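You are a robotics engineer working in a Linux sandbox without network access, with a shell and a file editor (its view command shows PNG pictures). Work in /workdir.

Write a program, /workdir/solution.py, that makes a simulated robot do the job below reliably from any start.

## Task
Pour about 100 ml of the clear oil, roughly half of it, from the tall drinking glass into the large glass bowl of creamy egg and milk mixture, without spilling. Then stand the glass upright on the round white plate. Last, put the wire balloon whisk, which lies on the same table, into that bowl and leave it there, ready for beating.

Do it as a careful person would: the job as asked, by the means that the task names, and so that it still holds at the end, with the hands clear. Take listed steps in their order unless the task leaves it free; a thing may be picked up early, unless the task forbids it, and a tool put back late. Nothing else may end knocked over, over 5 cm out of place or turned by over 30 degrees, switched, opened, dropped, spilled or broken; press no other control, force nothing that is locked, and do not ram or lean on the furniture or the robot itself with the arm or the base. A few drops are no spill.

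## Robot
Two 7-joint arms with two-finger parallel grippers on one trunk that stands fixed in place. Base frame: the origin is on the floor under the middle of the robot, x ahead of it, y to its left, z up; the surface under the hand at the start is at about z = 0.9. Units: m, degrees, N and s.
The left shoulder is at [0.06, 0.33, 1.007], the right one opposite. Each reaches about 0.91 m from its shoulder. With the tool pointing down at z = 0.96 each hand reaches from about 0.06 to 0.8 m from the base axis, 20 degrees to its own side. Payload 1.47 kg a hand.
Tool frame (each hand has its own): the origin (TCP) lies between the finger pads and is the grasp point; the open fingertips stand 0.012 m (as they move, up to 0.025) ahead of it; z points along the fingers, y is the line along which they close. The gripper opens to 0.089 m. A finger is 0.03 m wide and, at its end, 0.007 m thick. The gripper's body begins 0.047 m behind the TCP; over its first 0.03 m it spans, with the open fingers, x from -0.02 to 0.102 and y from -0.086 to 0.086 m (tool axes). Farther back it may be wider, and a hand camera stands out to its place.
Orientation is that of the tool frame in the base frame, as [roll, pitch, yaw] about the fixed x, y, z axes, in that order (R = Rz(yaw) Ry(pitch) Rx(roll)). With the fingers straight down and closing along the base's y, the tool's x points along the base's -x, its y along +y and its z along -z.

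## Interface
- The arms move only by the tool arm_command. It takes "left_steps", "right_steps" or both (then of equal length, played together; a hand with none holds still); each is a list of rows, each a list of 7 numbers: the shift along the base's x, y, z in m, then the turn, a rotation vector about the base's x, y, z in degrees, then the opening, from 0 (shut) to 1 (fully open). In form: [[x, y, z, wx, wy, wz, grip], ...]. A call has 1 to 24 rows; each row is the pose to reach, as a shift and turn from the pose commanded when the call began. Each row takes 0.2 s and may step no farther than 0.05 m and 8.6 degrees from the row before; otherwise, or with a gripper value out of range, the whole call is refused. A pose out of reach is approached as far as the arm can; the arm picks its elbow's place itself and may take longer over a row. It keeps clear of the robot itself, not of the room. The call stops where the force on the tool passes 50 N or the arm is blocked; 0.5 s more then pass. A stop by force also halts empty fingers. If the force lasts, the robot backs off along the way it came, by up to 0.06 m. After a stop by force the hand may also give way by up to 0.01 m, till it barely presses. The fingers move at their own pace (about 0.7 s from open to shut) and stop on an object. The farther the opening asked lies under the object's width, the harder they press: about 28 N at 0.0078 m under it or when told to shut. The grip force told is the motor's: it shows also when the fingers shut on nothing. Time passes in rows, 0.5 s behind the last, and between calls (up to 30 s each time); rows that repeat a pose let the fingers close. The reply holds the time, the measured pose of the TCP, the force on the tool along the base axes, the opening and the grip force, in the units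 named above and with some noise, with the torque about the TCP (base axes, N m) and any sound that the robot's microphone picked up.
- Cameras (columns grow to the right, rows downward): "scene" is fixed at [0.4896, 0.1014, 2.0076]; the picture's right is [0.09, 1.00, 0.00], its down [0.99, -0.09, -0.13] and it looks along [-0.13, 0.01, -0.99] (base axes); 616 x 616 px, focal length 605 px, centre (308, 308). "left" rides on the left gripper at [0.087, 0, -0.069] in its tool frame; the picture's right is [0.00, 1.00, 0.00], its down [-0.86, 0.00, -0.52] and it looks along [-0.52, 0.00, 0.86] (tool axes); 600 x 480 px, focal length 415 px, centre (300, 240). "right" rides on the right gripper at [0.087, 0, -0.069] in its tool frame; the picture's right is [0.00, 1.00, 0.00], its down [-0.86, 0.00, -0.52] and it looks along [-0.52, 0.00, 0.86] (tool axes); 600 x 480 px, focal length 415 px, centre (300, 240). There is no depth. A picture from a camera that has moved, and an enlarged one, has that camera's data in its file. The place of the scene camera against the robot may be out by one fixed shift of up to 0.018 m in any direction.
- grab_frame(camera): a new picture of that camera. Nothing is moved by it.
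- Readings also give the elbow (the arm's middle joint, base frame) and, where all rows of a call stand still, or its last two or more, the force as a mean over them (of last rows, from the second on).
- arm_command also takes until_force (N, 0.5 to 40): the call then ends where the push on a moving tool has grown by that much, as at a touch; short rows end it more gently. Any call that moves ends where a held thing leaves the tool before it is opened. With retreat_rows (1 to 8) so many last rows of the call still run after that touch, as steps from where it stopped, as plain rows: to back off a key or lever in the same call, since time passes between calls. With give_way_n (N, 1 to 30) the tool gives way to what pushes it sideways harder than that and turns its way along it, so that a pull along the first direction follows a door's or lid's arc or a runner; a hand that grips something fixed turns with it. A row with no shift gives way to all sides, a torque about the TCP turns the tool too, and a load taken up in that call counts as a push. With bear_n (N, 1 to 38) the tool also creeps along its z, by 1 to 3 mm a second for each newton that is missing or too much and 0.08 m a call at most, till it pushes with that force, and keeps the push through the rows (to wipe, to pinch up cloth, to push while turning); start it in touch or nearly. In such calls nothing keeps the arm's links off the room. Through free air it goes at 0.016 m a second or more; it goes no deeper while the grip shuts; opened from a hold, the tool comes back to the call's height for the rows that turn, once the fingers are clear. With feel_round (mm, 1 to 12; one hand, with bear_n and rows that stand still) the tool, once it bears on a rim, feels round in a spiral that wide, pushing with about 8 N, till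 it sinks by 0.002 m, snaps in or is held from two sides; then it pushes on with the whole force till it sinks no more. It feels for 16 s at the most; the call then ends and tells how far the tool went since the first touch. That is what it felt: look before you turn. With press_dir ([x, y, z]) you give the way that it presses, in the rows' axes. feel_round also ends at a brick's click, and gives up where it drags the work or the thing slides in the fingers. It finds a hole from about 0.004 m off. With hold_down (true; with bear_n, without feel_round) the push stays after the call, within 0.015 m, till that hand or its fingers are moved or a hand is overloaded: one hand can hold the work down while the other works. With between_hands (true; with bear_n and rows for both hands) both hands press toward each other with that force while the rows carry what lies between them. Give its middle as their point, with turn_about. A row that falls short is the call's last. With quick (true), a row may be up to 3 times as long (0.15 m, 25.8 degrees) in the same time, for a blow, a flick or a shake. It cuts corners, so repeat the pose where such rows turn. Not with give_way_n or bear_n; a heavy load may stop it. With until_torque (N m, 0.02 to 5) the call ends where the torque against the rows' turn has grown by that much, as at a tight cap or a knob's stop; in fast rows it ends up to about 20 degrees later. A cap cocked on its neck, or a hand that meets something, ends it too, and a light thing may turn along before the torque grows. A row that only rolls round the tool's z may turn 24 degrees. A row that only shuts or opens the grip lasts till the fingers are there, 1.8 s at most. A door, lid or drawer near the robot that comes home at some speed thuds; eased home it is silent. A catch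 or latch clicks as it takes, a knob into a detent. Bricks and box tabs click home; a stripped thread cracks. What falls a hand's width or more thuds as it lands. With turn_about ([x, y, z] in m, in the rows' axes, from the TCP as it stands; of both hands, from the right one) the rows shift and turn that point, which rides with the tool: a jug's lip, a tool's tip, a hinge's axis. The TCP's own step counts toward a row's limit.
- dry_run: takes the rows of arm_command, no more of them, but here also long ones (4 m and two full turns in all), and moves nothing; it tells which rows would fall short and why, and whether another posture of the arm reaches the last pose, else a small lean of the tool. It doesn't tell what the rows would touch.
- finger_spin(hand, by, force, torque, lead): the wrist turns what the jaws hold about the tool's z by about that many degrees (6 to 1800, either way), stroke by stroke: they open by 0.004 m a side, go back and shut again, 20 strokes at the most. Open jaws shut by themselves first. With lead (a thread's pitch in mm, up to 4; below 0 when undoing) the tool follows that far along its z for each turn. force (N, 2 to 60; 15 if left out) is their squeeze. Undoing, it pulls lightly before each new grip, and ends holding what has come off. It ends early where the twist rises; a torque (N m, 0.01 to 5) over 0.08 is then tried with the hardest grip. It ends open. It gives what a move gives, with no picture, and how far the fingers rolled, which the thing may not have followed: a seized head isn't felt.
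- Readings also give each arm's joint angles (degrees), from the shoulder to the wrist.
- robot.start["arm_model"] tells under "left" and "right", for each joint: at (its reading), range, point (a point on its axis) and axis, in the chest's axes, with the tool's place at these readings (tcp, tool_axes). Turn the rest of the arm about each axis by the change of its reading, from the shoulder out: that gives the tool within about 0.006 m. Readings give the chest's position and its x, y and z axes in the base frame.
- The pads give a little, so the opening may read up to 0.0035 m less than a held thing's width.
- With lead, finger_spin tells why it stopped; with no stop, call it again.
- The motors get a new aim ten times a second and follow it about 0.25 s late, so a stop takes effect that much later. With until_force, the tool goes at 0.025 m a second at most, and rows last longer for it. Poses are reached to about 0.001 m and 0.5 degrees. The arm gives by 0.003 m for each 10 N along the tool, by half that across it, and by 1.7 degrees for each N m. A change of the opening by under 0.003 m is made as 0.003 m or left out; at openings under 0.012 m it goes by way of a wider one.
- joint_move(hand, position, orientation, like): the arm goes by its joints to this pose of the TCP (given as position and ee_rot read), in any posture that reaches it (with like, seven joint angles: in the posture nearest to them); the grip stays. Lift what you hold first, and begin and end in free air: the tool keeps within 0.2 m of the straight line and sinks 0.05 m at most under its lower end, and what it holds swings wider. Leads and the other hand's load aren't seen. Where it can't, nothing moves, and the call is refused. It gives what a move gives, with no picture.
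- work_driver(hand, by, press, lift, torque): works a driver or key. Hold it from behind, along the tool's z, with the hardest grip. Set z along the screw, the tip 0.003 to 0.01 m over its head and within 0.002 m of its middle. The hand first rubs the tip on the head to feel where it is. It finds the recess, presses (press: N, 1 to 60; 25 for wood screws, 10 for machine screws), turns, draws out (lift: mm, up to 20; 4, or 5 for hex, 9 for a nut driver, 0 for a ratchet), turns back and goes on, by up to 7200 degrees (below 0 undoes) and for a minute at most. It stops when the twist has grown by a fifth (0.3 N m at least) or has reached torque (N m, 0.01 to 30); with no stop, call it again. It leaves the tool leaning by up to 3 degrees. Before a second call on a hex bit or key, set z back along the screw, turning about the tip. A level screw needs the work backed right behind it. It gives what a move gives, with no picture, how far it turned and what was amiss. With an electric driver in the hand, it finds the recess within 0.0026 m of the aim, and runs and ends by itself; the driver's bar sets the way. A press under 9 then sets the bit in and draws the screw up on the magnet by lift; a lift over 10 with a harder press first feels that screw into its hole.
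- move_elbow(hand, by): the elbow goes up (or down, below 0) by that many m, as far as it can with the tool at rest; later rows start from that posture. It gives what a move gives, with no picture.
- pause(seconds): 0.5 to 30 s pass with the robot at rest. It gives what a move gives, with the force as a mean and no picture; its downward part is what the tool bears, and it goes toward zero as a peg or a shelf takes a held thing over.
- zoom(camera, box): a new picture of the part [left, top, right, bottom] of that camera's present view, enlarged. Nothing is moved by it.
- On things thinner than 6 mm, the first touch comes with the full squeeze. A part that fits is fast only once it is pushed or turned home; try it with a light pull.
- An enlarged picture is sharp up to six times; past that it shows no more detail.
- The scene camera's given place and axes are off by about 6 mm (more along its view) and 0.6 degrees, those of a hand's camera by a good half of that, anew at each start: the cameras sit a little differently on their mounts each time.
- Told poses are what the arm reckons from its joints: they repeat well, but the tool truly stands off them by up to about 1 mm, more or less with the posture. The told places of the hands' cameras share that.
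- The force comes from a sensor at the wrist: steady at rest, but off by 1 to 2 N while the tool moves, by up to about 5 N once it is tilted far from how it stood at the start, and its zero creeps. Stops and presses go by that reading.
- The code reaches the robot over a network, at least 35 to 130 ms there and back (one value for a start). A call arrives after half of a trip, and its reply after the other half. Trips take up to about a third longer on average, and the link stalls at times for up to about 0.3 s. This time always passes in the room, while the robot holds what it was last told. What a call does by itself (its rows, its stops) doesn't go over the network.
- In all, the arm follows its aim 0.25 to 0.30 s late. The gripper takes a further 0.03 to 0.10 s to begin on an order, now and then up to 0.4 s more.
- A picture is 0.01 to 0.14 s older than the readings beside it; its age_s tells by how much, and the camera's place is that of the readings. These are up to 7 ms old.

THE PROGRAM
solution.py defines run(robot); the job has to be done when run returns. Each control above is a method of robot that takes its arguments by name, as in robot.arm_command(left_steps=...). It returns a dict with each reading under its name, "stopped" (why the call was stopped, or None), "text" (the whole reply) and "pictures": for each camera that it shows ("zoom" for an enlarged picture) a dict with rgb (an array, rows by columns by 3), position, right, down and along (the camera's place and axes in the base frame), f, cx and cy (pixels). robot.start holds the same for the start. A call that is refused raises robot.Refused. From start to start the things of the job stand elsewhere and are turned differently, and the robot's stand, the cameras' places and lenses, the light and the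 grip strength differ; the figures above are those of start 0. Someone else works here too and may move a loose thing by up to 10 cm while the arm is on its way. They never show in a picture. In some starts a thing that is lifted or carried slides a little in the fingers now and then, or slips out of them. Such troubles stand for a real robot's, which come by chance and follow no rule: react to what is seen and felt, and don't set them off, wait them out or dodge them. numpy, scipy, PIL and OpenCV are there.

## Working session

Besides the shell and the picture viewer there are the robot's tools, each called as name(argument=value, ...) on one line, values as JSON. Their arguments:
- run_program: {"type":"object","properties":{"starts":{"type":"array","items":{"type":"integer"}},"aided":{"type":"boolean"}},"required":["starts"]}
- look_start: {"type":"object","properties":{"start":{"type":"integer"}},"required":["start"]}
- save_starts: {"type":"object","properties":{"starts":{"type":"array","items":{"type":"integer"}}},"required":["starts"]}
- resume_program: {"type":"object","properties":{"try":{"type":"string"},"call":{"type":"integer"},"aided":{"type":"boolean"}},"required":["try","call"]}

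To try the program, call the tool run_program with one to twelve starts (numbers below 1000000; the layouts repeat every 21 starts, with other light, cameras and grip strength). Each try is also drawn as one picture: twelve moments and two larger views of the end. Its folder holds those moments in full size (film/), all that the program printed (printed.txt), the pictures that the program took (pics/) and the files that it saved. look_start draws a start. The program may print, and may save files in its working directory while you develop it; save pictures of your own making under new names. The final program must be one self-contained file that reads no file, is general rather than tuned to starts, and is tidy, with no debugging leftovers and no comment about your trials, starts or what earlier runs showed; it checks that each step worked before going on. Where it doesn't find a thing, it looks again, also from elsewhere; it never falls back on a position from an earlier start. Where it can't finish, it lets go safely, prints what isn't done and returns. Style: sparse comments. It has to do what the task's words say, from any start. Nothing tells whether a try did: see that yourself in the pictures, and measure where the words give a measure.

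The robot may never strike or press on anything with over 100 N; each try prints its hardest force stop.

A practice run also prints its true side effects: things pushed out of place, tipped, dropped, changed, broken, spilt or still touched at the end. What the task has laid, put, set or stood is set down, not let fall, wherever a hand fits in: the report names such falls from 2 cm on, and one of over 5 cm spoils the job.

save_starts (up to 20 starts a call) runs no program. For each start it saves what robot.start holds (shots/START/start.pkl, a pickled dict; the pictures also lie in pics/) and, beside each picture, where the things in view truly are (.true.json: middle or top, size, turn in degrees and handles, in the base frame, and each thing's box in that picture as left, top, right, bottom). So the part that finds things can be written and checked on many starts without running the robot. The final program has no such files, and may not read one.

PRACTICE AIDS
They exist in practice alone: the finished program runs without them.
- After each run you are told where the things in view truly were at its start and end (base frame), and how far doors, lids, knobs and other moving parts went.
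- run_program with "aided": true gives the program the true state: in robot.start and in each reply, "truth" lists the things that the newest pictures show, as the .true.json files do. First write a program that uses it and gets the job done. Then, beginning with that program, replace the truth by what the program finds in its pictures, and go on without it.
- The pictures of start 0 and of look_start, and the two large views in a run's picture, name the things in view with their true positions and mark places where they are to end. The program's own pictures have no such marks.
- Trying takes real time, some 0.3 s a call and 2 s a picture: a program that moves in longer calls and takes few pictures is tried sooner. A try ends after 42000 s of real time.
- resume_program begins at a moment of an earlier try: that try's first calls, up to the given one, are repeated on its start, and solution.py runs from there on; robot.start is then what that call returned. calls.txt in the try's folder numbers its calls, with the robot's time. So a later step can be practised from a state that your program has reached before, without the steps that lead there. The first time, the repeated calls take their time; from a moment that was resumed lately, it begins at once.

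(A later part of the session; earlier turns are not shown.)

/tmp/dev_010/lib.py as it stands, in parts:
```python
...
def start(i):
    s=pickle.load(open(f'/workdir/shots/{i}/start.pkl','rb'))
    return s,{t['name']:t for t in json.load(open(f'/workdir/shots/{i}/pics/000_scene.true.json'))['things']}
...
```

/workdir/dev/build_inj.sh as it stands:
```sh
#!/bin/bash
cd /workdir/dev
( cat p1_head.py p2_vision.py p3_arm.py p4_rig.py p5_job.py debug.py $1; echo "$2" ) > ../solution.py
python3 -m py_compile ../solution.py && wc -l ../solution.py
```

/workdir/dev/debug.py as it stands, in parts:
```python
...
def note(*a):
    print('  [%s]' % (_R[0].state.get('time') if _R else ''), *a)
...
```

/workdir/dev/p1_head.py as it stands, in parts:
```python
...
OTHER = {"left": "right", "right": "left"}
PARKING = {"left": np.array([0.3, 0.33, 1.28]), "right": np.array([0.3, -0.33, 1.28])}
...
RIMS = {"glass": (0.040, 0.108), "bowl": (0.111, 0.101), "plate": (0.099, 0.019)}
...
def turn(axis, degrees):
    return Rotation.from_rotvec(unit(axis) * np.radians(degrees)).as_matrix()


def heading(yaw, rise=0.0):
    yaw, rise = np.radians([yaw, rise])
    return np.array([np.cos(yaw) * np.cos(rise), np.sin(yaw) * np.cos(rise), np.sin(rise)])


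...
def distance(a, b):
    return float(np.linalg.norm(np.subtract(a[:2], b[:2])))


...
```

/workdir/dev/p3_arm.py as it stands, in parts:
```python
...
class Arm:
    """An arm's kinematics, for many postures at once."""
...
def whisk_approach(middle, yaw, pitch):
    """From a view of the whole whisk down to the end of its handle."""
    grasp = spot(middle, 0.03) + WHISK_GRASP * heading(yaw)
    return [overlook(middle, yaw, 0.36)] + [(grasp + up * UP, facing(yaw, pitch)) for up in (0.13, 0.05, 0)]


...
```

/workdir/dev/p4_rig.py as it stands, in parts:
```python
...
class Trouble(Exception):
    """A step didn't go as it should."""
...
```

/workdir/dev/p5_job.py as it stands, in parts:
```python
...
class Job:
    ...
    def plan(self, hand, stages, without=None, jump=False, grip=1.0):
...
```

```bash
cd /workdir; grep -h "DROP\|ABSENT" runs/015_start*/printed.txt | cut -c1-130 | paste - - | sed 's/array//g;s/np.float64//'; grep -h "Trouble" runs/015_start*/printed.txt | cut -c1-90 | sort | uniq -c; cat > /tmp/t3.py <<'E'
exec(open('/workdir/dev/lib.py').read())
s,_=start(5)
arms={h:Arm(s,h) for h in OTHER}
def obst(hand,bowl,plate,use=1):
    far=PARKING[OTHER[hand]]
    return np.array([(0,0,.06,2),(.06,far[1],.12,2),(*far[:2],.12,2),(*plate,.102,.919),(*plate,.043,1.014),(*bowl,.114,1.001)][:5+use])
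for mid,yaw,bowl,plate in (((.575,.133),-114,(.75,.15),(.58,-.21)),((.483,.06),-95,(.65,.15),(.48,-.21))):
 for use in (1,0):
  for hand in OTHER:
    ok=[]
    for pitch in (30,38,45,60,75,90):
      for roll in (0,-12,12):
        route=whisk_approach(np.array(mid),yaw,pitch)
        route=route[:1]+[(p,turn(heading(yaw),roll)@R) for p,R in route[1:]]
        pl=arms[hand].plan([13,-83,-12,145,3,54,-15],[[route]],obst(hand,bowl,plate,use),True,0.55)
        if pl: ok.append((pitch,roll))
    print(use,mid,yaw,hand,ok)
E
python3 /tmp/t3.py
```

```text
  [54.1] DROP 0.43 rel [-0.087  0.165 -0.03 ]	  [62.6] ABSENT (([0.572 , 0.0877, 1.0005]), ([ 0.4472,  0.824 , -0.348 ]), (0.40501380184216024))
  [54.9] DROP 0.74 rel [-0.166 -0.026 -0.03 ]	  [64.2] ABSENT (([ 0.5138, -0.0141,  0.9892]), ([ 0.378 , -0.8615, -0.3391]), (0.4529972428725657))
  [52.0] DROP 0.33 rel [-0.101  0.177 -0.03 ]	  [61.2] ABSENT (([0.5711, 0.0867, 1.0021]), ([ 0.4383,  0.8313, -0.3419]), (0.39318554020842367))
  [53.1] DROP 0.38 rel [-0.098  0.169 -0.03 ]	  [61.7] ABSENT (([ 0.6164, -0.0071,  1.002 ]), ([ 0.4068,  0.8464, -0.3438]), (0.4017109406768415))
  [55.3] DROP 0.44 rel [-0.085  0.157 -0.03 ]	  [64.2] ABSENT (([0.6174, 0.0882, 1.0029]), ([ 0.4098,  0.8469, -0.3389]), (0.4141592598951041))
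  [52.2] DROP 0.38 rel [-0.09   0.177 -0.03 ]	  [60.0] ABSENT (([0.566 , 0.0905, 1.0015]), ([ 0.4135,  0.8431, -0.3437]), (0.4026790627009158))
  [53.3] DROP 0.52 rel [-0.097  0.258 -0.03 ]	  [61.8] ABSENT (([0.6137, 0.0934, 1.0005]), ([ 0.3748,  0.8607, -0.3446]), (0.42186883641546213))
  [55.5] DROP 0.79 rel [-0.167 -0.09  -0.03 ]	  [64.1] ABSENT (([0.6103, 0.0948, 0.9992]), ([ 0.3762,  0.8592, -0.3467]), (0.41741362317244723))
  [52.3] DROP 0.31 rel [-0.108  0.173 -0.03 ]	  [60.2] ABSENT (([0.5184, 0.1395, 1.0019]), ([ 0.4241,  0.8395, -0.3396]), (0.409729443538246))
  [52.0] DROP 0.38 rel [-0.099  0.174 -0.03 ]	  [60.8] ABSENT (([ 0.7209, -0.0133,  1.0032]), ([ 0.4543,  0.8234, -0.3401]), (0.42011312264369716))
     10 Trouble: injected fall
      4 Trouble: no safe way to the whisk was found
      1 Trouble: stopped in row 6 (left hand): the held thing left the tool; the commanded pose is
1 (0.575, 0.133) -114 left []
1 (0.575, 0.133) -114 right []
0 (0.575, 0.133) -114 left [(30, 0), (30, -12), (30, 12), (38, 0), (38, -12), (38, 12), (45, 0), (45, -12), (45, 12), (60, 0), (60, -12), (60, 12), (75, 0), (75, -12), (75, 12), (90, 0), (90, -12), (90, 12)]
0 (0.575, 0.133) -114 right []
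1 (0.483, 0.06) -95 left []
1 (0.483, 0.06) -95 right []
0 (0.483, 0.06) -95 left [(30, 0), (30, -12), (30, 12), (38, 0), (38, -12), (38, 12), (45, 0), (45, -12), (45, 12), (60, 0), (60, -12), (60, 12), (75, 0), (75, -12), (75, 12), (90, 0), (90, -12), (90, 12)]
0 (0.483, 0.06) -95 right []
```

```bash
cd /workdir/dev; cat > inj_move.py <<'E'


# practice only: beliefs are shifted, as if things had been moved after the look; or a step is made to fail
WEIGH = 0
_run = run
def run(robot):
    rnd = np.random.default_rng(int(abs(robot.start['left_position'][0]) * 1e4) + int(abs(robot.start['right_position'][1]) * 1e4) * 7)
    locate, seen = Job.locate, set()
    def shifted(self, name):
        locate(self, name)
        key = (name, self.hold.name if self.hold else None)
        if key in (('glass', None), ('bowl', 'glass'), ('plate', 'glass'), ('whisk', None), ('bowl', 'whisk')) and key not in seen:
            seen.add(key)
            for _ in range(50):
                off = rnd.uniform(0.04, 0.1) * heading(rnd.uniform(0, 360))[:2]
                xy = self.places[name] + off
                if name == 'whisk' or all(distance(xy, self.places[o]) > RIMS[o][0] + RIMS[name][0] + 0.01 for o in RIMS
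                                          if o != name and o != key[1] and o in self.places):
                    break
            self.places[name] = xy
            note('SHIFT', key, off)
    if MODE == 'move':
        Job.locate = shifted
    else:
        what = ['plate', 'bowl', 'whiskbowl'][int(rnd.integers(3))] if MODE == 'any' else MODE
        print('FAILING', what)
        has_moved = Job.has_moved
        def lost(self, name, hand):
            if self.hold and (self.hold.name, name) == {'plate': ('glass', 'plate'), 'bowl': ('glass', 'bowl'), 'whiskbowl': ('whisk', 'bowl')}[what]:
                raise Trouble('injected loss')
            return has_moved(self, name, hand)
        Job.has_moved = lost
    _run(robot)
    print('.\n' * 750)
E
./build_inj.sh inj_move.py "MODE='move'"
```

```text
1326 ../solution.py
```

run_program(starts=[0,3,4,6,12,14], aided=true)

```text
start 0: the program ran to its end; ended at 190 s after 129 calls; force stops 0; side effects: none; picture: runs/016_start0/film.png
truly, at the start (base frame, m): drinking glass middle [0.55, -0.07, 0.954], turned -90.0 degrees; large glass mixing bowl middle [0.6, 0.15, 0.952], turned -90.0 degrees; side plate middle [0.43, -0.21, 0.91], turned -90.0 degrees; balloon whisk middle [0.451, 0.43, 0.922], turned 0.0 degrees
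truly, at the end (base frame, m): drinking glass middle [0.433, -0.208, 0.96], turned -136.0 degrees; large glass mixing bowl middle [0.6, 0.15, 0.952], turned -90.0 degrees; side plate middle [0.43, -0.21, 0.91], turned -90.0 degrees; balloon whisk middle [0.566, 0.166, 0.991], turned -30.0 degrees
-0.0002] [ 0.364  -0.0945 -0.0024]
  [178.9]       TRUE whisk [0.55  0.176 0.992] {'yaw': -29.0, 'tilt': 24}
  [178.9] lower stopped in row 12 (left hand): the force on the tool changed by as much as was asked; the commanded pose now lies on the row's line, as far along as the tool got [0.4735 0.2189 1.0495] [0.0, -0.3, -0.1]
  [178.9] held whisk [ 0.0972 -0.0007  0.0437] [ 0.9728 -0.0058  0.2315] 0.61 0.0209
  [178.9] balloon [ 0.0324 -0.0181  0.0495] -24.10355310857563
  [181.2]       TRUE whisk [0.566 0.166 0.991] {'yaw': -30.0, 'tilt': 20}
  [183.2] at left [0.4922 0.2079 1.1365] [22.2, 9.5, -5.2, 75.6, -2.8, 108.9, -13.0] miss [-0.0006  0.0005 -0.0001] [0. 0. 0.]
  [183.2] rests [0.5603 0.172  0.9802] 0.66
  [184.5] park left [(np.float64(0.75), array([0])), (np.float64(0.83), array([2])), (np.float64(1.21), array([1]))]
  [187.6] parked left [0.2999 0.3294 1.2793] [14.6, -83.7, -12.1, 145.0, 1.2, 54.3, -14.4]
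  [189.4] balloon [ 0.0455 -0.0217  0.0465] -19.688607376778727
Done.
.
.
.
.
.
.
.
.
.
.
.
.
.
.
.
.
.
.
.
.
.
.
.
.
.
.
.
.
.
.
.
.
.
.
.
.
.
.
.
.
.
.
.
.
.
.
.
.
.
.
.
.
.
.
.
.
.
.
.
.
.
.
.
.
.
.
.
.
.
.
.
.
.
.
.
.
.
.
.
.
.
.
.
.
.
.
.
.
.
.
.
.
.
.
.
.
.
.
.
.
.
.
.
.
.
.
.
.
.
.
.
.
.
.
.
.
.
.
.
.
.
.
.
.
.
.
.
.
.
.
.
.
.
.
.
.
.
.
.
.
.
.
.
.
.
.
.
.
.
.
.
.
.
.
.
.
.
.
.
.
.
.
.
.
.
.
.
.
.
.
.
.
.
.
.
.
.
.
.
.
.
.
.
.
.
.
.
.
.
.
.
.
.
.
.
.
.
.
.
.
.
.
.
.
.
.
.
.
.
.
.
.
.
.
.
.
.
.
.
.
.
.
.
.
.
.
.
.
.
.
.
.
.
.
.
.
.
.
.
.
.
.
.
.
.
.
.
.
.
.
.
.
.
.
.
.
.
.
.
.
.
.
.
.
.
.
.
.
.
.
.
.
.
.
.
.
.
.
.
.
.
.
.
.
.
.
.
.
.
.
.
.
.
.
.
.
.
.
.
.
.
.
.
.
.
.
.
.
.
.
.
.
.
.
.
.
.
.
.
.
.
.
.
.
.
.
.
.
.
.
.
.
.
.
.
.
.
.
.
.
.
.
.
.
.
.
.
.
.
.
.
.
.
.
.
.
.
.
.
.
.
.
.
.
.
.
.
.
.
.
.
.
.
.
.
.
.
.
.
.
.
.
.
.
.
.
.
.
.
.
.
.
.
.
.
.
.
.
.
.
.
.
.
.
.
.
.
.
.
.
.
.
.
.
.
.
.
.
.
.
.
.
.
.
.
.
.
.
.
.
.
.
.
.
.
.
.
.
.
.
.
.
.
.
.
.
.
.
.
.
.
.
.
.
.
.
.
.
.
.
.
.
.
.
.
.
.
.
.
.
.
.
.
.
.
.
.
.
.
.
.
.
.
.
.
.
.
.
.
.
.
.
.
.
.
.
.
.
.
.
.
.
.
.
.
.
.
.
.
.
.
.
.
.
.
.
.
.
.
.
.
.
.
.
.
.
.
.
.
.
.
.
.
.
.
.
.
.
.
.
.
.
.
.
.
.
.
.
.
.
.
.
.
.
.
.
.
.
.
.
.
.
.
.
.
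.
.
.
.
.
.
.
.
.
.
.
.
.
.
.
.
.
.
.
.
.
.
.
.
.
.
.
.
.
.
.
.
.
.
.
.
.
.
.
.
.
.
.
.
.
.
.
.
.
.
.
.
.
.
.
.
.
.
.
.
.
.
.
.
.
.
.
.
.
.
.
.
.
.
.
.
.
.
.
.
.
.
.
.
.
.
.
.
.
.
.
.
.
.
.
.
.
.
.
.
.
.
.
.
.
.
.
.
.
.
.
.
.
.
.
.
.
.
.
.
.
.
.
.
.
.
.
.
.
.
.
.
.
.
.
.
.
.
.
.
.
.
.
.
.
.
.
.
.
.
.
.
.
.
.
.
.
.
.
.
.
.
.
.
.
.
.
.
.
.
.
.
.
.
.
.
.
.
.
.
.
.
.
.
.

start 3: the program ran to its end; ended at 189 s after 134 calls; force stops 0; side effects: none; picture: runs/016_start3/film.png
truly, at the start (base frame, m): drinking glass middle [0.6, -0.02, 0.954], turned -90.0 degrees; large glass mixing bowl middle [0.65, 0.2, 0.952], turned -90.0 degrees; side plate middle [0.48, -0.16, 0.91], turned -90.0 degrees; balloon whisk middle [0.501, 0.48, 0.922], turned 0.0 degrees
truly, at the end (base frame, m): drinking glass middle [0.48, -0.158, 0.96], turned -121.0 degrees; large glass mixing bowl middle [0.65, 0.2, 0.952], turned -90.0 degrees; side plate middle [0.48, -0.16, 0.91], turned -90.0 degrees; balloon whisk middle [0.614, 0.206, 0.991], turned -16.0 degrees
.0002 -0.0007] [-0.1994  0.2592 -0.225 ]
  [178.6]       TRUE whisk [0.599 0.21  0.99 ] {'yaw': -14.0, 'tilt': 23}
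  [178.6] lower stopped in row 13 (left hand): the force on the tool changed by as much as was asked; the commanded pose now lies on the row's line, as far along as the tool got [0.5145 0.2315 1.0474] [0.2, 0.4, 0.4]
  [178.6] held whisk [ 0.0975 -0.0001  0.0341] [0.9876 0.0001 0.157 ] 0.68 0.0207
  [178.6] balloon [ 0.0379 -0.0083  0.0493] -23.700455846958707
  [180.9]       TRUE whisk [0.614 0.206 0.991] {'yaw': -16.0, 'tilt': 19}
  [182.7] at left [0.5349 0.2262 1.1349] [17.6, 18.5, -6.7, 63.6, 0.9, 111.7, -3.3] miss [ 0.0006 -0.0001  0.    ] [0. 0. 0.]
  [182.7] rests [0.6008 0.2109 0.9805] 0.71
  [184.2] park left [(np.float64(0.84), array([0])), (np.float64(0.92), array([2])), (np.float64(1.27), array([1]))]
  [187.4] parked left [0.2994 0.3298 1.281 ] [14.6, -83.5, -12.1, 144.6, 1.3, 54.7, -14.5]
  [189.2] balloon [ 0.0432 -0.0095  0.047 ] -19.56312406172055
Done.
.
.
.
.
.
.
.
.
.
.
.
.
.
.
.
.
.
.
.
.
.
.
.
.
.
.
.
.
.
.
.
.
.
.
.
.
.
.
.
.
.
.
.
.
.
.
.
.
.
.
.
.
.
.
.
.
.
.
.
.
.
.
.
.
.
.
.
.
.
.
.
.
.
.
.
.
.
.
.
.
.
.
.
.
.
.
.
.
.
.
.
.
.
.
.
.
.
.
.
.
.
.
.
.
.
.
.
.
.
.
.
.
.
.
.
.
.
.
.
.
.
.
.
.
.
.
.
.
.
.
.
.
.
.
.
.
.
.
.
.
.
.
.
.
.
.
.
.
.
.
.
.
.
.
.
.
.
.
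.
.
.
.
.
.
.
.
.
.
.
.
.
.
.
.
.
.
.
.
.
.
.
.
.
.
.
.
.
.
.
.
.
.
.
.
.
.
.
.
.
.
.
.
.
.
.
.
.
.
.
.
.
.
.
.
.
.
.
.
.
.
.
.
.
.
.
.
.
.
.
.
.
.
.
.
.
.
.
.
.
.
.
.
.
.
.
.
.
.
.
.
.
.
.
.
.
.
.
.
.
.
.
.
.
.
.
.
.
.
.
.
.
.
.
.
.
.
.
.
.
.
.
.
.
.
.
.
.
.
.
.
.
.
.
.
.
.
.
.
.
.
.
.
.
.
.
.
.
.
.
.
.
.
.
.
.
.
.
.
.
.
.
.
.
.
.
.
.
.
.
.
.
.
.
.
.
.
.
.
.
.
.
.
.
.
.
.
.
.
.
.
.
.
.
.
.
.
.
.
.
.
.
.
.
.
.
.
.
.
.
.
.
.
.
.
.
.
.
.
.
.
.
.
.
.
.
.
.
.
.
.
.
.
.
.
.
.
.
.
.
.
.
.
.
.
.
.
.
.
.
.
.
.
.
.
.
.
.
.
.
.
.
.
.
.
.
.
.
.
.
.
.
.
.
.
.
.
.
.
.
.
.
.
.
.
.
.
.
.
.
.
.
.
.
.
.
.
.
.
.
.
.
.
.
.
.
.
.
.
.
.
.
.
.
.
.
.
.
.
.
.
.
.
.
.
.
.
.
.
.
.
.
.
.
.
.
.
.
.
.
.
.
.
.
.
.
.
.
.
.
.
.
.
.
.
.
.
.
.
.
.
.
.
.
.
.
.
.
.
.
.
.
.
.
.
.
.
.
.
.
.
.
.
.
.
.
.
.
.
.
.
.
.
.
.
.
.
.
.
.
.
.
.
.
.
.
.
.
.
.
.
.
.
.
.
.
.
.
.
.
.
.
.
.
.
.
.
.
.
.
.
.
.
.
.
.
.
.
.
.
.
.
.
.
.
.
.
.
.
.
.
.
.
.
.
.
.
.
.
.
.
.
.
.
.
.
.
.
.
.
.
.
.
.
.
.
.
.
.
.
.
.
.
.
.
.
.
.
.
.
.
.
.
.
.
.
.
.
.
.
.
.
.
.
.
.
.
.
.
.
.
.
.
.
.
.
.
.
.
.
.
.
.
.
.
.
.
.
.
.
.
.
.
.
.
.
.
.
.
.
.
.
.
.
.
.
.
.
.
.
.
.
.
.
.
.
.
.
.
.
.
.
.
.
.
.
.
.
.
.
.
.
.
.
.
.
.
.
.
.
.
.
.
.
.
.
.
.
.
.
.

start 4: the program ran to its end; ended at 195 s after 131 calls; force stops 0; side effects: none; picture: runs/016_start4/film.png
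truly, at the start (base frame, m): drinking glass middle [0.7, -0.07, 0.954], turned -90.0 degrees; large glass mixing bowl middle [0.75, 0.15, 0.952], turned -90.0 degrees; side plate middle [0.58, -0.21, 0.91], turned -90.0 degrees; balloon whisk middle [0.601, 0.43, 0.922], turned 0.0 degrees
truly, at the end (base frame, m): drinking glass middle [0.576, -0.209, 0.96], turned -136.0 degrees; large glass mixing bowl middle [0.75, 0.15, 0.952], turned -90.0 degrees; side plate middle [0.58, -0.21, 0.91], turned -90.0 degrees; balloon whisk middle [0.714, 0.156, 0.991], turned -16.0 degrees
0.0002  0.0001  0.0006] [-0.2067  0.0562  0.231 ]
  [184.2]       TRUE whisk [0.697 0.158 1.003] {'yaw': -15.0, 'tilt': 14}
  [184.2] lower stopped in row 13 (left hand): the force on the tool changed by as much as was asked; the commanded pose now lies on the row's line, as far along as the tool got [0.6084 0.1823 1.0464] [0.6, -0.3, -1.2]
  [184.2] held whisk [ 0.082  -0.0009  0.0687] [ 0.8665 -0.0049  0.4992] 0.7 0.0207
  [184.2] balloon [ 0.0363 -0.0104  0.0449] -24.19948097716816
  [186.4]       TRUE whisk [0.714 0.156 0.991] {'yaw': -16.0, 'tilt': 19}
  [188.4] at left [0.5951 0.1857 1.1358] [29.1, 9.5, -15.9, 80.4, 2.7, 81.5, -1.6] miss [-0.  0. -0.] [0. 0. 0.]
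  [188.4] rests [0.7087 0.1577 0.9826] 0.63
  [189.6] park left [(np.float64(0.76), array([0])), (np.float64(0.88), array([2])), (np.float64(1.25), array([1]))]
  [192.6] parked left [0.2997 0.3299 1.2799] [22.1, -85.2, -13.3, 144.6, -7.5, 55.1, -7.4]
  [194.4] balloon [ 0.053  -0.0141  0.0499] -19.110495280693037
Done.
.
.
.
.
.
.
.
.
.
.
.
.
.
.
.
.
.
.
.
.
.
.
.
.
.
.
.
.
.
.
.
.
.
.
.
.
.
.
.
.
.
.
.
.
.
.
.
.
.
.
.
.
.
.
.
.
.
.
.
.
.
.
.
.
.
.
.
.
.
.
.
.
.
.
.
.
.
.
.
.
.
.
.
.
.
.
.
.
.
.
.
.
.
.
.
.
.
.
.
.
.
.
.
.
.
.
.
.
.
.
.
.
.
.
.
.
.
.
.
.
.
.
.
.
.
.
.
.
.
.
.
.
.
.
.
.
.
.
.
.
.
.
.
.
.
.
.
.
.
.
.
.
.
.
.
.
.
.
.
.
.
.
.
.
.
.
.
.
.
.
.
.
.
.
.
.
.
.
.
.
.
.
.
.
.
.
.
.
.
.
.
.
.
.
.
.
.
.
.
.
.
.
.
.
.
.
.
.
.
.
.
.
.
.
.
.
.
.
.
.
.
.
.
.
.
.
.
.
.
.
.
.
.
.
.
.
.
.
.
.
.
.
.
.
.
.
.
.
.
.
.
.
.
.
.
.
.
.
.
.
.
.
.
.
.
.
.
.
.
.
.
.
.
.
.
.
.
.
.
.
.
.
.
.
.
.
.
.
.
.
.
.
.
.
.
.
.
.
.
.
.
.
.
.
.
.
.
.
.
.
.
.
.
.
.
.
.
.
.
.
.
.
.
.
.
.
.
.
.
.
.
.
.
.
.
.
.
.
.
.
.
.
.
.
.
.
.
.
.
.
.
.
.
.
.
.
.
.
.
.
.
.
.
.
.
.
.
.
.
.
.
.
.
.
.
.
.
.
.
.
.
.
.
.
.
.
.
.
.
.
.
.
.
.
.
.
.
.
.
.
.
.
.
.
.
.
.
.
.
.
.
.
.
.
.
.
.
.
.
.
.
.
.
.
.
.
.
.
.
.
.
.
.
.
.
.
.
.
.
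.
.
.
.
.
.
.
.
.
.
.
.
.
.
.
.
.
.
.
.
.
.
.
.
.
.
.
.
.
.
.
.
.
.
.
.
.
.
.
.
.
.
.
.
.
.
.
.
.
.
.
.
.
.
.
.
.
.
.
.
.
.
.
.
.
.
.
.
.
.
.
.
.
.
.
.
.
.
.
.
.
.
.
.
.
.
.
.
.
.
.
.
.
.
.
.
.
.
.
.
.
.
.
.
.
.
.
.
.
.
.
.
.
.
.
.
.
.
.
.
.
.
.
.
.
.
.
.
.
.
.
.
.
.
.
.
.
.
.
.
.
.
.
.
.
.
.
.
.
.
.
.
.
.
.
.
.
.
.
.
.
.
.
.
.
.
.
.
.
.
.
.
.
.
.
.
.
.
.
.
.
.
.
.
.
.
.
.
.
.
.
.
.
.
.
.
.
.
.
.
.
.
.
.
.
.
.
.
.
.
.
.
.
.
.
.
.
.
.
.
.
.
.
.
.
.
.
.
.
.
.
.
.
.
.
.
.
.
.
.
.
.
.
.
.
.
.
.
.
.
.
.
.
.
.
.
.
.
.
.
.
.
.
.
.
.
.
.
.
.
.
.
.
.
.
.
.
.
.
.
.
.
.
.
.
.
.
.
.
.
.
.
.
.
.
.
.
.
.
.
.
.
.
.
.
.
.
.
.
.
.

start 6: the program ran to its end; ended at 192 s after 144 calls; force stops 0; side effects: none; picture: runs/016_start6/film.png
truly, at the start (base frame, m): drinking glass middle [0.5, -0.02, 0.954], turned -90.0 degrees; large glass mixing bowl middle [0.55, 0.2, 0.952], turned -90.0 degrees; side plate middle [0.38, -0.16, 0.91], turned -90.0 degrees; balloon whisk middle [0.401, 0.48, 0.922], turned 0.0 degrees
truly, at the end (base frame, m): drinking glass middle [0.378, -0.163, 0.96], turned -75.0 degrees; large glass mixing bowl middle [0.55, 0.2, 0.952], turned -90.0 degrees; side plate middle [0.38, -0.16, 0.91], turned -90.0 degrees; balloon whisk middle [0.515, 0.214, 0.991], turned -32.0 degrees
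0.0004] [-0.0815  0.0468 -0.0138]
  [182.0]       TRUE whisk [0.502 0.224 0.991] {'yaw': -30.0, 'tilt': 24}
  [182.0] lower stopped in row 12 (left hand): the force on the tool changed by as much as was asked; the commanded pose now lies on the row's line, as far along as the tool got [0.427  0.2665 1.0484] [0.2, 0.2, -0.4]
  [182.0] held whisk [ 0.0977 -0.0004  0.0375] [ 0.9762 -0.002   0.2167] 0.67 0.0208
  [182.0] balloon [ 0.0322 -0.0178  0.0518] -23.999895960888065
  [184.2]       TRUE whisk [0.515 0.214 0.991] {'yaw': -32.0, 'tilt': 20}
  [186.0] at left [0.4454 0.2553 1.136 ] [31.7, -3.5, -17.2, 91.1, -4.9, 105.5, -15.9] miss [-0.0004 -0.0002  0.0003] [0. 0. 0.]
  [186.0] rests [0.5113 0.2176 0.9828] 0.71
  [187.2] park left [(np.float64(0.7), array([0])), (np.float64(0.78), array([2])), (np.float64(1.15), array([1]))]
  [190.2] parked left [0.2999 0.3297 1.28  ] [22.0, -85.3, -13.3, 144.8, -7.6, 54.8, -7.2]
  [192.0] balloon [ 0.0418 -0.0258  0.0484] -20.158286052587812
Done.
.
.
.
.
.
.
.
.
.
.
.
.
.
.
.
.
.
.
.
.
.
.
.
.
.
.
.
.
.
.
.
.
.
.
.
.
.
.
.
.
.
.
.
.
.
.
.
.
.
.
.
.
.
.
.
.
.
.
.
.
.
.
.
.
.
.
.
.
.
.
.
.
.
.
.
.
.
.
.
.
.
.
.
.
.
.
.
.
.
.
.
.
.
.
.
.
.
.
.
.
.
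.
.
.
.
.
.
.
.
.
.
.
.
.
.
.
.
.
.
.
.
.
.
.
.
.
.
.
.
.
.
.
.
.
.
.
.
.
.
.
.
.
.
.
.
.
.
.
.
.
.
.
.
.
.
.
.
.
.
.
.
.
.
.
.
.
.
.
.
.
.
.
.
.
.
.
.
.
.
.
.
.
.
.
.
.
.
.
.
.
.
.
.
.
.
.
.
.
.
.
.
.
.
.
.
.
.
.
.
.
.
.
.
.
.
.
.
.
.
.
.
.
.
.
.
.
.
.
.
.
.
.
.
.
.
.
.
.
.
.
.
.
.
.
.
.
.
.
.
.
.
.
.
.
.
.
.
.
.
.
.
.
.
.
.
.
.
.
.
.
.
.
.
.
.
.
.
.
.
.
.
.
.
.
.
.
.
.
.
.
.
.
.
.
.
.
.
.
.
.
.
.
.
.
.
.
.
.
.
.
.
.
.
.
.
.
.
.
.
.
.
.
.
.
.
.
.
.
.
.
.
.
.
.
.
.
.
.
.
.
.
.
.
.
.
.
.
.
.
.
.
.
.
.
.
.
.
.
.
.
.
.
.
.
.
.
.
.
.
.
.
.
.
.
.
.
.
.
.
.
.
.
.
.
.
.
.
.
.
.
.
.
.
.
.
.
.
.
.
.
.
.
.
.
.
.
.
.
.
.
.
.
.
.
.
.
.
.
.
.
.
.
.
.
.
.
.
.
.
.
.
.
.
.
.
.
.
.
.
.
.
.
.
.
.
.
.
.
.
.
.
.
.
.
.
.
.
.
.
.
.
.
.
.
.
.
.
.
.
.
.
.
.
.
.
.
.
.
.
.
.
.
.
.
.
.
.
.
.
.
.
.
.
.
.
.
.
.
.
.
.
.
.
.
.
.
.
.
.
.
.
.
.
.
.
.
.
.
.
.
.
.
.
.
.
.
.
.
.
.
.
.
.
.
.
.
.
.
.
.
.
.
.
.
.
.
.
.
.
.
.
.
.
.
.
.
.
.
.
.
.
.
.
.
.
.
.
.
.
.
.
.
.
.
.
.
.
.
.
.
.
.
.
.
.
.
.
.
.
.
.
.
.
.
.
.
.
.
.
.
.
.
.
.
.
.
.
.
.
.
.
.
.
.
.
.
.
.
.
.
.
.
.
.
.
.
.
.
.
.
.
.
.
.
.
.
.
.
.
.
.
.
.
.
.
.
.
.
.
.
.
.
.
.
.
.
.
.
.
.
.
.
.
.
.
.
.
.
.
.
.
.
.
.
.
.
.
.
.
.
.
.
.
.
.
.
.
.
.
.
.
.
.
.
.
.
.
.
.
.
.
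.
.
.
.
.
.
.
.
.
.
.
.
.
.
.
.
.
.
.
.
.
.
.
.
.
.
.
.
.
.
.
.
.
.
.
.
.
.
.
.
.
.
.
.
.
.
.
.
.

start 12: the program ran to its end; ended at 190 s after 127 calls; force stops 0; side effects: none; picture: runs/016_start12/film.png
truly, at the start (base frame, m): drinking glass middle [0.55, -0.22, 0.954], turned -90.0 degrees; large glass mixing bowl middle [0.6, 0.0, 0.952], turned -90.0 degrees; side plate middle [0.43, -0.36, 0.91], turned -90.0 degrees; balloon whisk middle [0.451, 0.28, 0.922], turned 0.0 degrees
truly, at the end (base frame, m): drinking glass middle [0.428, -0.359, 0.96], turned -59.0 degrees; large glass mixing bowl middle [0.6, 0.0, 0.952], turned -90.0 degrees; side plate middle [0.43, -0.36, 0.91], turned -90.0 degrees; balloon whisk middle [0.567, 0.018, 0.991], turned -31.0 degrees
[ 0.0825  0.0677 -0.0481]
  [179.1]       TRUE whisk [0.552 0.028 0.991] {'yaw': -30.0, 'tilt': 24}
  [179.1] lower stopped in row 13 (left hand): the force on the tool changed by as much as was asked; the commanded pose now lies on the row's line, as far along as the tool got [0.477  0.0715 1.0487] [0.2, 0.2, 0.2]
  [179.1] held whisk [ 0.0982 -0.0003  0.0374] [ 0.9839 -0.0022  0.1785] 0.73 0.0206
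  [179.1] balloon [ 0.0323 -0.0186  0.0488] -23.900102515102617
  [181.3]       TRUE whisk [0.567 0.018 0.991] {'yaw': -31.0, 'tilt': 20}
  [183.4] at left [0.4963 0.0608 1.1361] [26.3, 28.1, 9.1, 49.1, -3.2, 117.3, 3.9] miss [0.0003 0.0003 0.0002] [ 0.0186 -0.3567 -0.0489]
  [183.4] rests [0.5629 0.0228 0.9829] 0.67
  [184.7] park left [(np.float64(0.98), array([0])), (np.float64(1.06), array([2])), (np.float64(1.48), array([1]))]
  [188.0] parked left [0.3005 0.3301 1.2805] [13.8, -83.2, -11.9, 144.7, 2.1, 54.5, -15.3]
  [189.8] balloon [ 0.0456 -0.0259  0.0502] -19.111057781942076
Done.
.
.
.
.
.
.
.
.
.
.
.
.
.
.
.
.
.
.
.
.
.
.
.
.
.
.
.
.
.
.
.
.
.
.
.
.
.
.
.
.
.
.
.
.
.
.
.
.
.
.
.
.
.
.
.
.
.
.
.
.
.
.
.
.
.
.
.
.
.
.
.
.
.
.
.
.
.
.
.
.
.
.
.
.
.
.
.
.
.
.
.
.
.
.
.
.
.
.
.
.
.
.
.
.
.
.
.
.
.
.
.
.
.
.
.
.
.
.
.
.
.
.
.
.
.
.
.
.
.
.
.
.
.
.
.
.
.
.
.
.
.
.
.
.
.
.
.
.
.
.
.
.
.
.
.
.
.
.
.
.
.
.
.
.
.
.
.
.
.
.
.
.
.
.
.
.
.
.
.
.
.
.
.
.
.
.
.
.
.
.
.
.
.
.
.
.
.
.
.
.
.
.
.
.
.
.
.
.
.
.
.
.
.
.
.
.
.
.
.
.
.
.
.
.
.
.
.
.
.
.
.
.
.
.
.
.
.
.
.
.
.
.
.
.
.
.
.
.
.
.
.
.
.
.
.
.
.
.
.
.
.
.
.
.
.
.
.
.
.
.
.
.
.
.
.
.
.
.
.
.
.
.
.
.
.
.
.
.
.
.
.
.
.
.
.
.
.
.
.
.
.
.
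.
.
.
.
.
.
.
.
.
.
.
.
.
.
.
.
.
.
.
.
.
.
.
.
.
.
.
.
.
.
.
.
.
.
.
.
.
.
.
.
.
.
.
.
.
.
.
.
.
.
.
.
.
.
.
.
.
.
.
.
.
.
.
.
.
.
.
.
.
.
.
.
.
.
.
.
.
.
.
.
.
.
.
.
.
.
.
.
.
.
.
.
.
.
.
.
.
.
.
.
.
.
.
.
.
.
.
.
.
.
.
.
.
.
.
.
.
.
.
.
.
.
.
.
.
.
.
.
.
.
.
.
.
.
.
.
.
.
.
.
.
.
.
.
.
.
.
.
.
.
.
.
.
.
.
.
.
.
.
.
.
.
.
.
.
.
.
.
.
.
.
.
.
.
.
.
.
.
.
.
.
.
.
.
.
.
.
.
.
.
.
.
.
.
.
.
.
.
.
.
.
.
.
.
.
.
.
.
.
.
.
.
.
.
.
.
.
.
.
.
.
.
.
.
.
.
.
.
.
.
.
.
.
.
.
.
.
.
.
.
.
.
.
.
.
.
.
.
.
.
.
.
.
.
.
.
.
.
.
.
.
.
.
.
.
.
.
.
.
.
.
.
.
.
.
.
.
.
.
.
.
.
.
.
.
.
.
.
.
.
.
.
.
.
.
.
.
.
.
.
.
.
.
.
.
.
.
.
.
.
.
.
.
.
.
.
.
.
.
.
.
.
.
.
.
.
.
.
.
.
.
.
.
.
.
.
.
.
.
.
.
.
.
.
.
.
.
.
.
.
.
.
.
.
.
.
.
.
.
.
.
.
.
.
.
.
.
.
.
.
.
.
.
.
.
.
.
.
.
.
.
.
.
.
.
.
.
.
.
.
.
.
.
.
.
.
.
.
.
.
.
.
.
.
.
.
.
.
.
.
.
.
.
.
.
.
.
.
.
.
.
.
.
.
.
.
.
.
.
.
.
.
.
.
.
.
.
.
.
.
.
.
.
.
.
.
.
.

start 14: the program ran to its end; ended at 189 s after 133 calls; force stops 0; side effects: none; picture: runs/016_start14/film.png
truly, at the start (base frame, m): drinking glass middle [0.6, -0.17, 0.954], turned -90.0 degrees; large glass mixing bowl middle [0.65, 0.05, 0.952], turned -90.0 degrees; side plate middle [0.48, -0.31, 0.91], turned -90.0 degrees; balloon whisk middle [0.501, 0.33, 0.922], turned 0.0 degrees
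truly, at the end (base frame, m): drinking glass middle [0.482, -0.313, 0.96], turned -136.0 degrees; large glass mixing bowl middle [0.65, 0.05, 0.952], turned -90.0 degrees; side plate middle [0.48, -0.31, 0.91], turned -90.0 degrees; balloon whisk middle [0.62, 0.073, 0.991], turned -30.0 degrees
 [-0.129  -0.0413 -0.1076]
  [177.8]       TRUE whisk [0.602 0.082 0.992] {'yaw': -30.0, 'tilt': 24}
  [177.8] lower stopped in row 11 (left hand): the force on the tool changed by as much as was asked; the commanded pose now lies on the row's line, as far along as the tool got [0.5269 0.126  1.0498] [0.1, -0.6, 0.3]
  [177.8] held whisk [ 0.0935 -0.0001  0.0468] [0.9494 0.0014 0.314 ] 0.7 0.0207
  [177.8] balloon [ 0.0325 -0.0189  0.0535] -24.000159548600003
  [180.1]       TRUE whisk [0.62  0.073 0.991] {'yaw': -30.0, 'tilt': 22}
  [181.9] at left [0.5358 0.1211 1.1385] [36.6, 20.1, -17.9, 62.1, 4.8, 105.6, -9.3] miss [ 0.0005  0.0002 -0.0007] [-0.0497 -0.0868  0.    ]
  [181.9] rests [0.6155 0.0787 0.9823] 0.65
  [183.3] park left [(np.float64(0.9), array([0])), (np.float64(0.94), array([2])), (np.float64(1.4), array([1]))]
  [186.3] parked left [0.2995 0.33   1.2793] [28.6, -87.0, -14.0, 144.6, -15.3, 56.1, -1.0]
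  [188.2] balloon [ 0.0467 -0.0247  0.0489] -19.4885224276905
Done.
.
.
.
.
.
.
.
.
.
.
.
.
.
.
.
.
.
.
.
.
.
.
.
.
.
.
.
.
.
.
.
.
.
.
.
.
.
.
.
.
.
.
.
.
.
.
.
.
.
.
.
.
.
.
.
.
.
.
.
.
.
.
.
.
.
.
.
.
.
.
.
.
.
.
.
.
.
.
.
.
.
.
.
.
.
.
.
.
.
.
.
.
.
.
.
.
.
.
.
.
.
.
.
.
.
.
.
.
.
.
.
.
.
.
.
.
.
.
.
.
.
.
.
.
.
.
.
.
.
.
.
.
.
.
.
.
.
.
.
.
.
.
.
.
.
.
.
.
.
.
.
.
.
.
.
.
.
.
.
.
.
.
.
.
.
.
.
.
.
.
.
.
.
.
.
.
.
.
.
.
.
.
.
.
.
.
.
.
.
.
.
.
.
.
.
.
.
.
.
.
.
.
.
.
.
.
.
.
.
.
.
.
.
.
.
.
.
.
.
.
.
.
.
.
.
.
.
.
.
.
.
.
.
.
.
.
.
.
.
.
.
.
.
.
.
.
.
.
.
.
.
.
.
.
.
.
.
.
.
.
.
.
.
.
.
.
.
.
.
.
.
.
.
.
.
.
.
.
.
.
.
.
.
.
.
.
.
.
.
.
.
.
.
.
.
.
.
.
.
.
.
.
.
.
.
.
.
.
.
.
.
.
.
.
.
.
.
.
.
.
.
.
.
.
.
.
.
.
.
.
.
.
.
.
.
.
.
.
.
.
.
.
.
.
.
.
.
.
.
.
.
.
.
.
.
.
.
.
.
.
.
.
.
.
.
.
.
.
.
.
.
.
.
.
.
.
.
.
.
.
.
.
.
.
.
.
.
.
.
.
.
.
.
.
.
.
.
.
.
.
.
.
.
.
.
.
.
.
.
.
.
.
.
.
.
.
.
.
.
.
.
.
.
.
.
.
.
.
.
.
.
.
.
.
.
.
.
.
.
.
.
.
.
.
.
.
.
.
.
.
.
.
.
.
.
.
.
.
.
.
.
.
.
.
.
.
.
.
.
.
.
.
.
.
.
.
.
.
.
.
.
.
.
.
.
.
.
.
.
.
.
.
.
.
.
.
.
.
.
.
.
.
.
.
.
.
.
.
.
.
.
.
.
.
.
.
.
.
.
.
.
.
.
.
.
.
.
.
.
.
.
.
.
.
.
.
.
.
.
.
.
.
.
.
.
.
.
.
.
.
.
.
.
.
.
.
.
.
.
.
.
.
.
.
.
.
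.
.
.
.
.
.
.
.
.
.
.
.
.
.
.
.
.
.
.
.
.
.
.
.
.
.
.
.
.
.
.
.
.
.
.
.
.
.
.
.
.
.
.
.
.
.
.
.
.
.
.
.
.
.
.
.
.
.
.
.
.
.
.
.
.
.
.
.
.
.
.
.
.
.
.
.
.
.
.
.
.
.
.
.
.
.
.
.
.
.
.
.
.
.
.
.
.
.
.
.
.
.
.
.
.
.
.
.
.
.
.
.
.
.
.
.
.
.
.
.
.
.
.
.
.
.
.
.
.
.
.
.
.
.
.
.
.
.
.
.
.
.
.
.
.
.
.
.
.
.
.
.
.
.
.
.
.
.
.
.
.
.
.
.
.
.
.
.
.
.
.
.
.
.
.
.
.
.
.
.
.
.
.
.
```

```bash
cd /workdir; for s in 0 6 14; do grep -h "SHIFT\|Trouble\|Poured\|again" runs/016_start$s/printed.txt | cut -c1-100; echo; done; grep -h "Poured" runs/016_start*/printed.txt; cd dev; sed -i "s|print('.\\\\n' \* 750)|print(' ' * 1450 + '.')|" inj_move.py; tail -2 inj_move.py; ./build_inj.sh inj_move.py "MODE='any'"
```

```text
  [10.9] SHIFT ('glass', None) [-0.0368  0.0615]
Trouble: the glass has been moved.
  [48.0] again bowl scene 0.87 [0.597 0.147]
  [67.6] SHIFT ('bowl', 'glass') [-0.0157 -0.0529]
  [70.6] again bowl scene 0.69 [0.5978 0.1481]
  [72.7] again bowl scene 0.65 [0.5978 0.1481]
  [77.9] again bowl scene 0.63 [0.5978 0.1481]
Poured about 101 ml of 210 ml.
  [118.5] SHIFT ('plate', 'glass') [-0.0487  0.0564]
  [123.6] again plate scene 0.65 [ 0.4343 -0.2091]
  [125.4] again plate scene 0.43 [ 0.4343 -0.2091]
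  [125.4] again plate left 0.43 [ 0.4343 -0.2091]
  [125.4] again plate right 0.43 [ 0.4343 -0.2091]
  [127.8] again plate scene 0.56 [ 0.4343 -0.2091]
  [142.1] SHIFT ('whisk', None) [ 0.0246 -0.0818]
  [165.6] SHIFT ('bowl', 'whisk') [0.0378 0.0828]
  [169.3] again bowl scene 0.79 [0.5965 0.1469]
  [171.5] again bowl scene 0.66 [0.5965 0.1469]

  [11.0] SHIFT ('glass', None) [0.0322 0.0577]
Trouble: the glass has been moved.
  [43.8] again bowl scene 0.85 [0.5505 0.1965]
  [62.9] SHIFT ('bowl', 'glass') [ 0.0229 -0.0531]
  [66.3] again bowl scene 0.68 [0.5494 0.1989]
  [68.4] again bowl scene 0.62 [0.5479 0.1989]
  [73.5] again bowl scene 0.58 [0.5509 0.1974]
Poured about 103 ml of 208 ml.
Trouble: the plate was not found.
  [125.2] SHIFT ('plate', 'glass') [-0.0274  0.0739]
  [128.1] again plate scene 0.46 [ 0.3776 -0.1616]
  [128.1] again plate left 0.46 [ 0.3776 -0.1616]
  [128.1] again plate right 0.46 [ 0.3776 -0.1616]
  [130.0] again plate scene 0.62 [ 0.3776 -0.1616]
  [132.1] again plate scene 0.59 [ 0.3776 -0.1616]
  [146.0] SHIFT ('whisk', None) [-0.0057 -0.062 ]
  [168.4] SHIFT ('bowl', 'whisk') [ 0.008  -0.0863]
  [172.6] again bowl scene 0.64 [0.55   0.1951]
  [174.8] again bowl scene 0.81 [0.55   0.1951]

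  [11.0] SHIFT ('glass', None) [-0.0022  0.049 ]
Trouble: the glass has been moved.
  [46.0] again bowl scene 0.83 [0.6495 0.0555]
  [65.7] SHIFT ('bowl', 'glass') [ 0.0593 -0.0188]
  [69.5] again bowl scene 0.68 [0.6488 0.0562]
  [71.4] again bowl scene 0.57 [0.6533 0.0532]
  [76.4] again bowl scene 0.64 [0.6518 0.0547]
Poured about 102 ml of 212 ml.
  [116.7] SHIFT ('plate', 'glass') [ 0.0002 -0.0475]
  [122.3] again plate scene 0.51 [ 0.4832 -0.3115]
  [122.3] again plate left 0.51 [ 0.4832 -0.3115]
  [122.3] again plate right 0.51 [ 0.4832 -0.3115]
  [124.5] again plate scene 0.49 [ 0.4817 -0.313 ]
  [124.5] again plate left 0.49 [ 0.4817 -0.313 ]
  [124.5] again plate right 0.49 [ 0.4817 -0.313 ]
  [126.9] again plate scene 0.45 [ 0.4817 -0.313 ]
  [126.9] again plate left 0.45 [ 0.4817 -0.313 ]
  [126.9] again plate right 0.45 [ 0.4817 -0.313 ]
  [141.3] SHIFT ('whisk', None) [-0.0523  0.0158]
  [164.5] SHIFT ('bowl', 'whisk') [-0.0392 -0.0469]
  [168.4] again bowl scene 0.76 [0.6502 0.0528]
  [170.6] again bowl scene 0.79 [0.6502 0.0558]

Poured about 101 ml of 210 ml.
Poured about 103 ml of 210 ml.
Poured about 102 ml of 212 ml.
Poured about 103 ml of 212 ml.
Poured about 107 ml of 210 ml.
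Poured about 103 ml of 208 ml.
    _run(robot)
    print(' ' * 1450 + '.')
1326 ../solution.py
```

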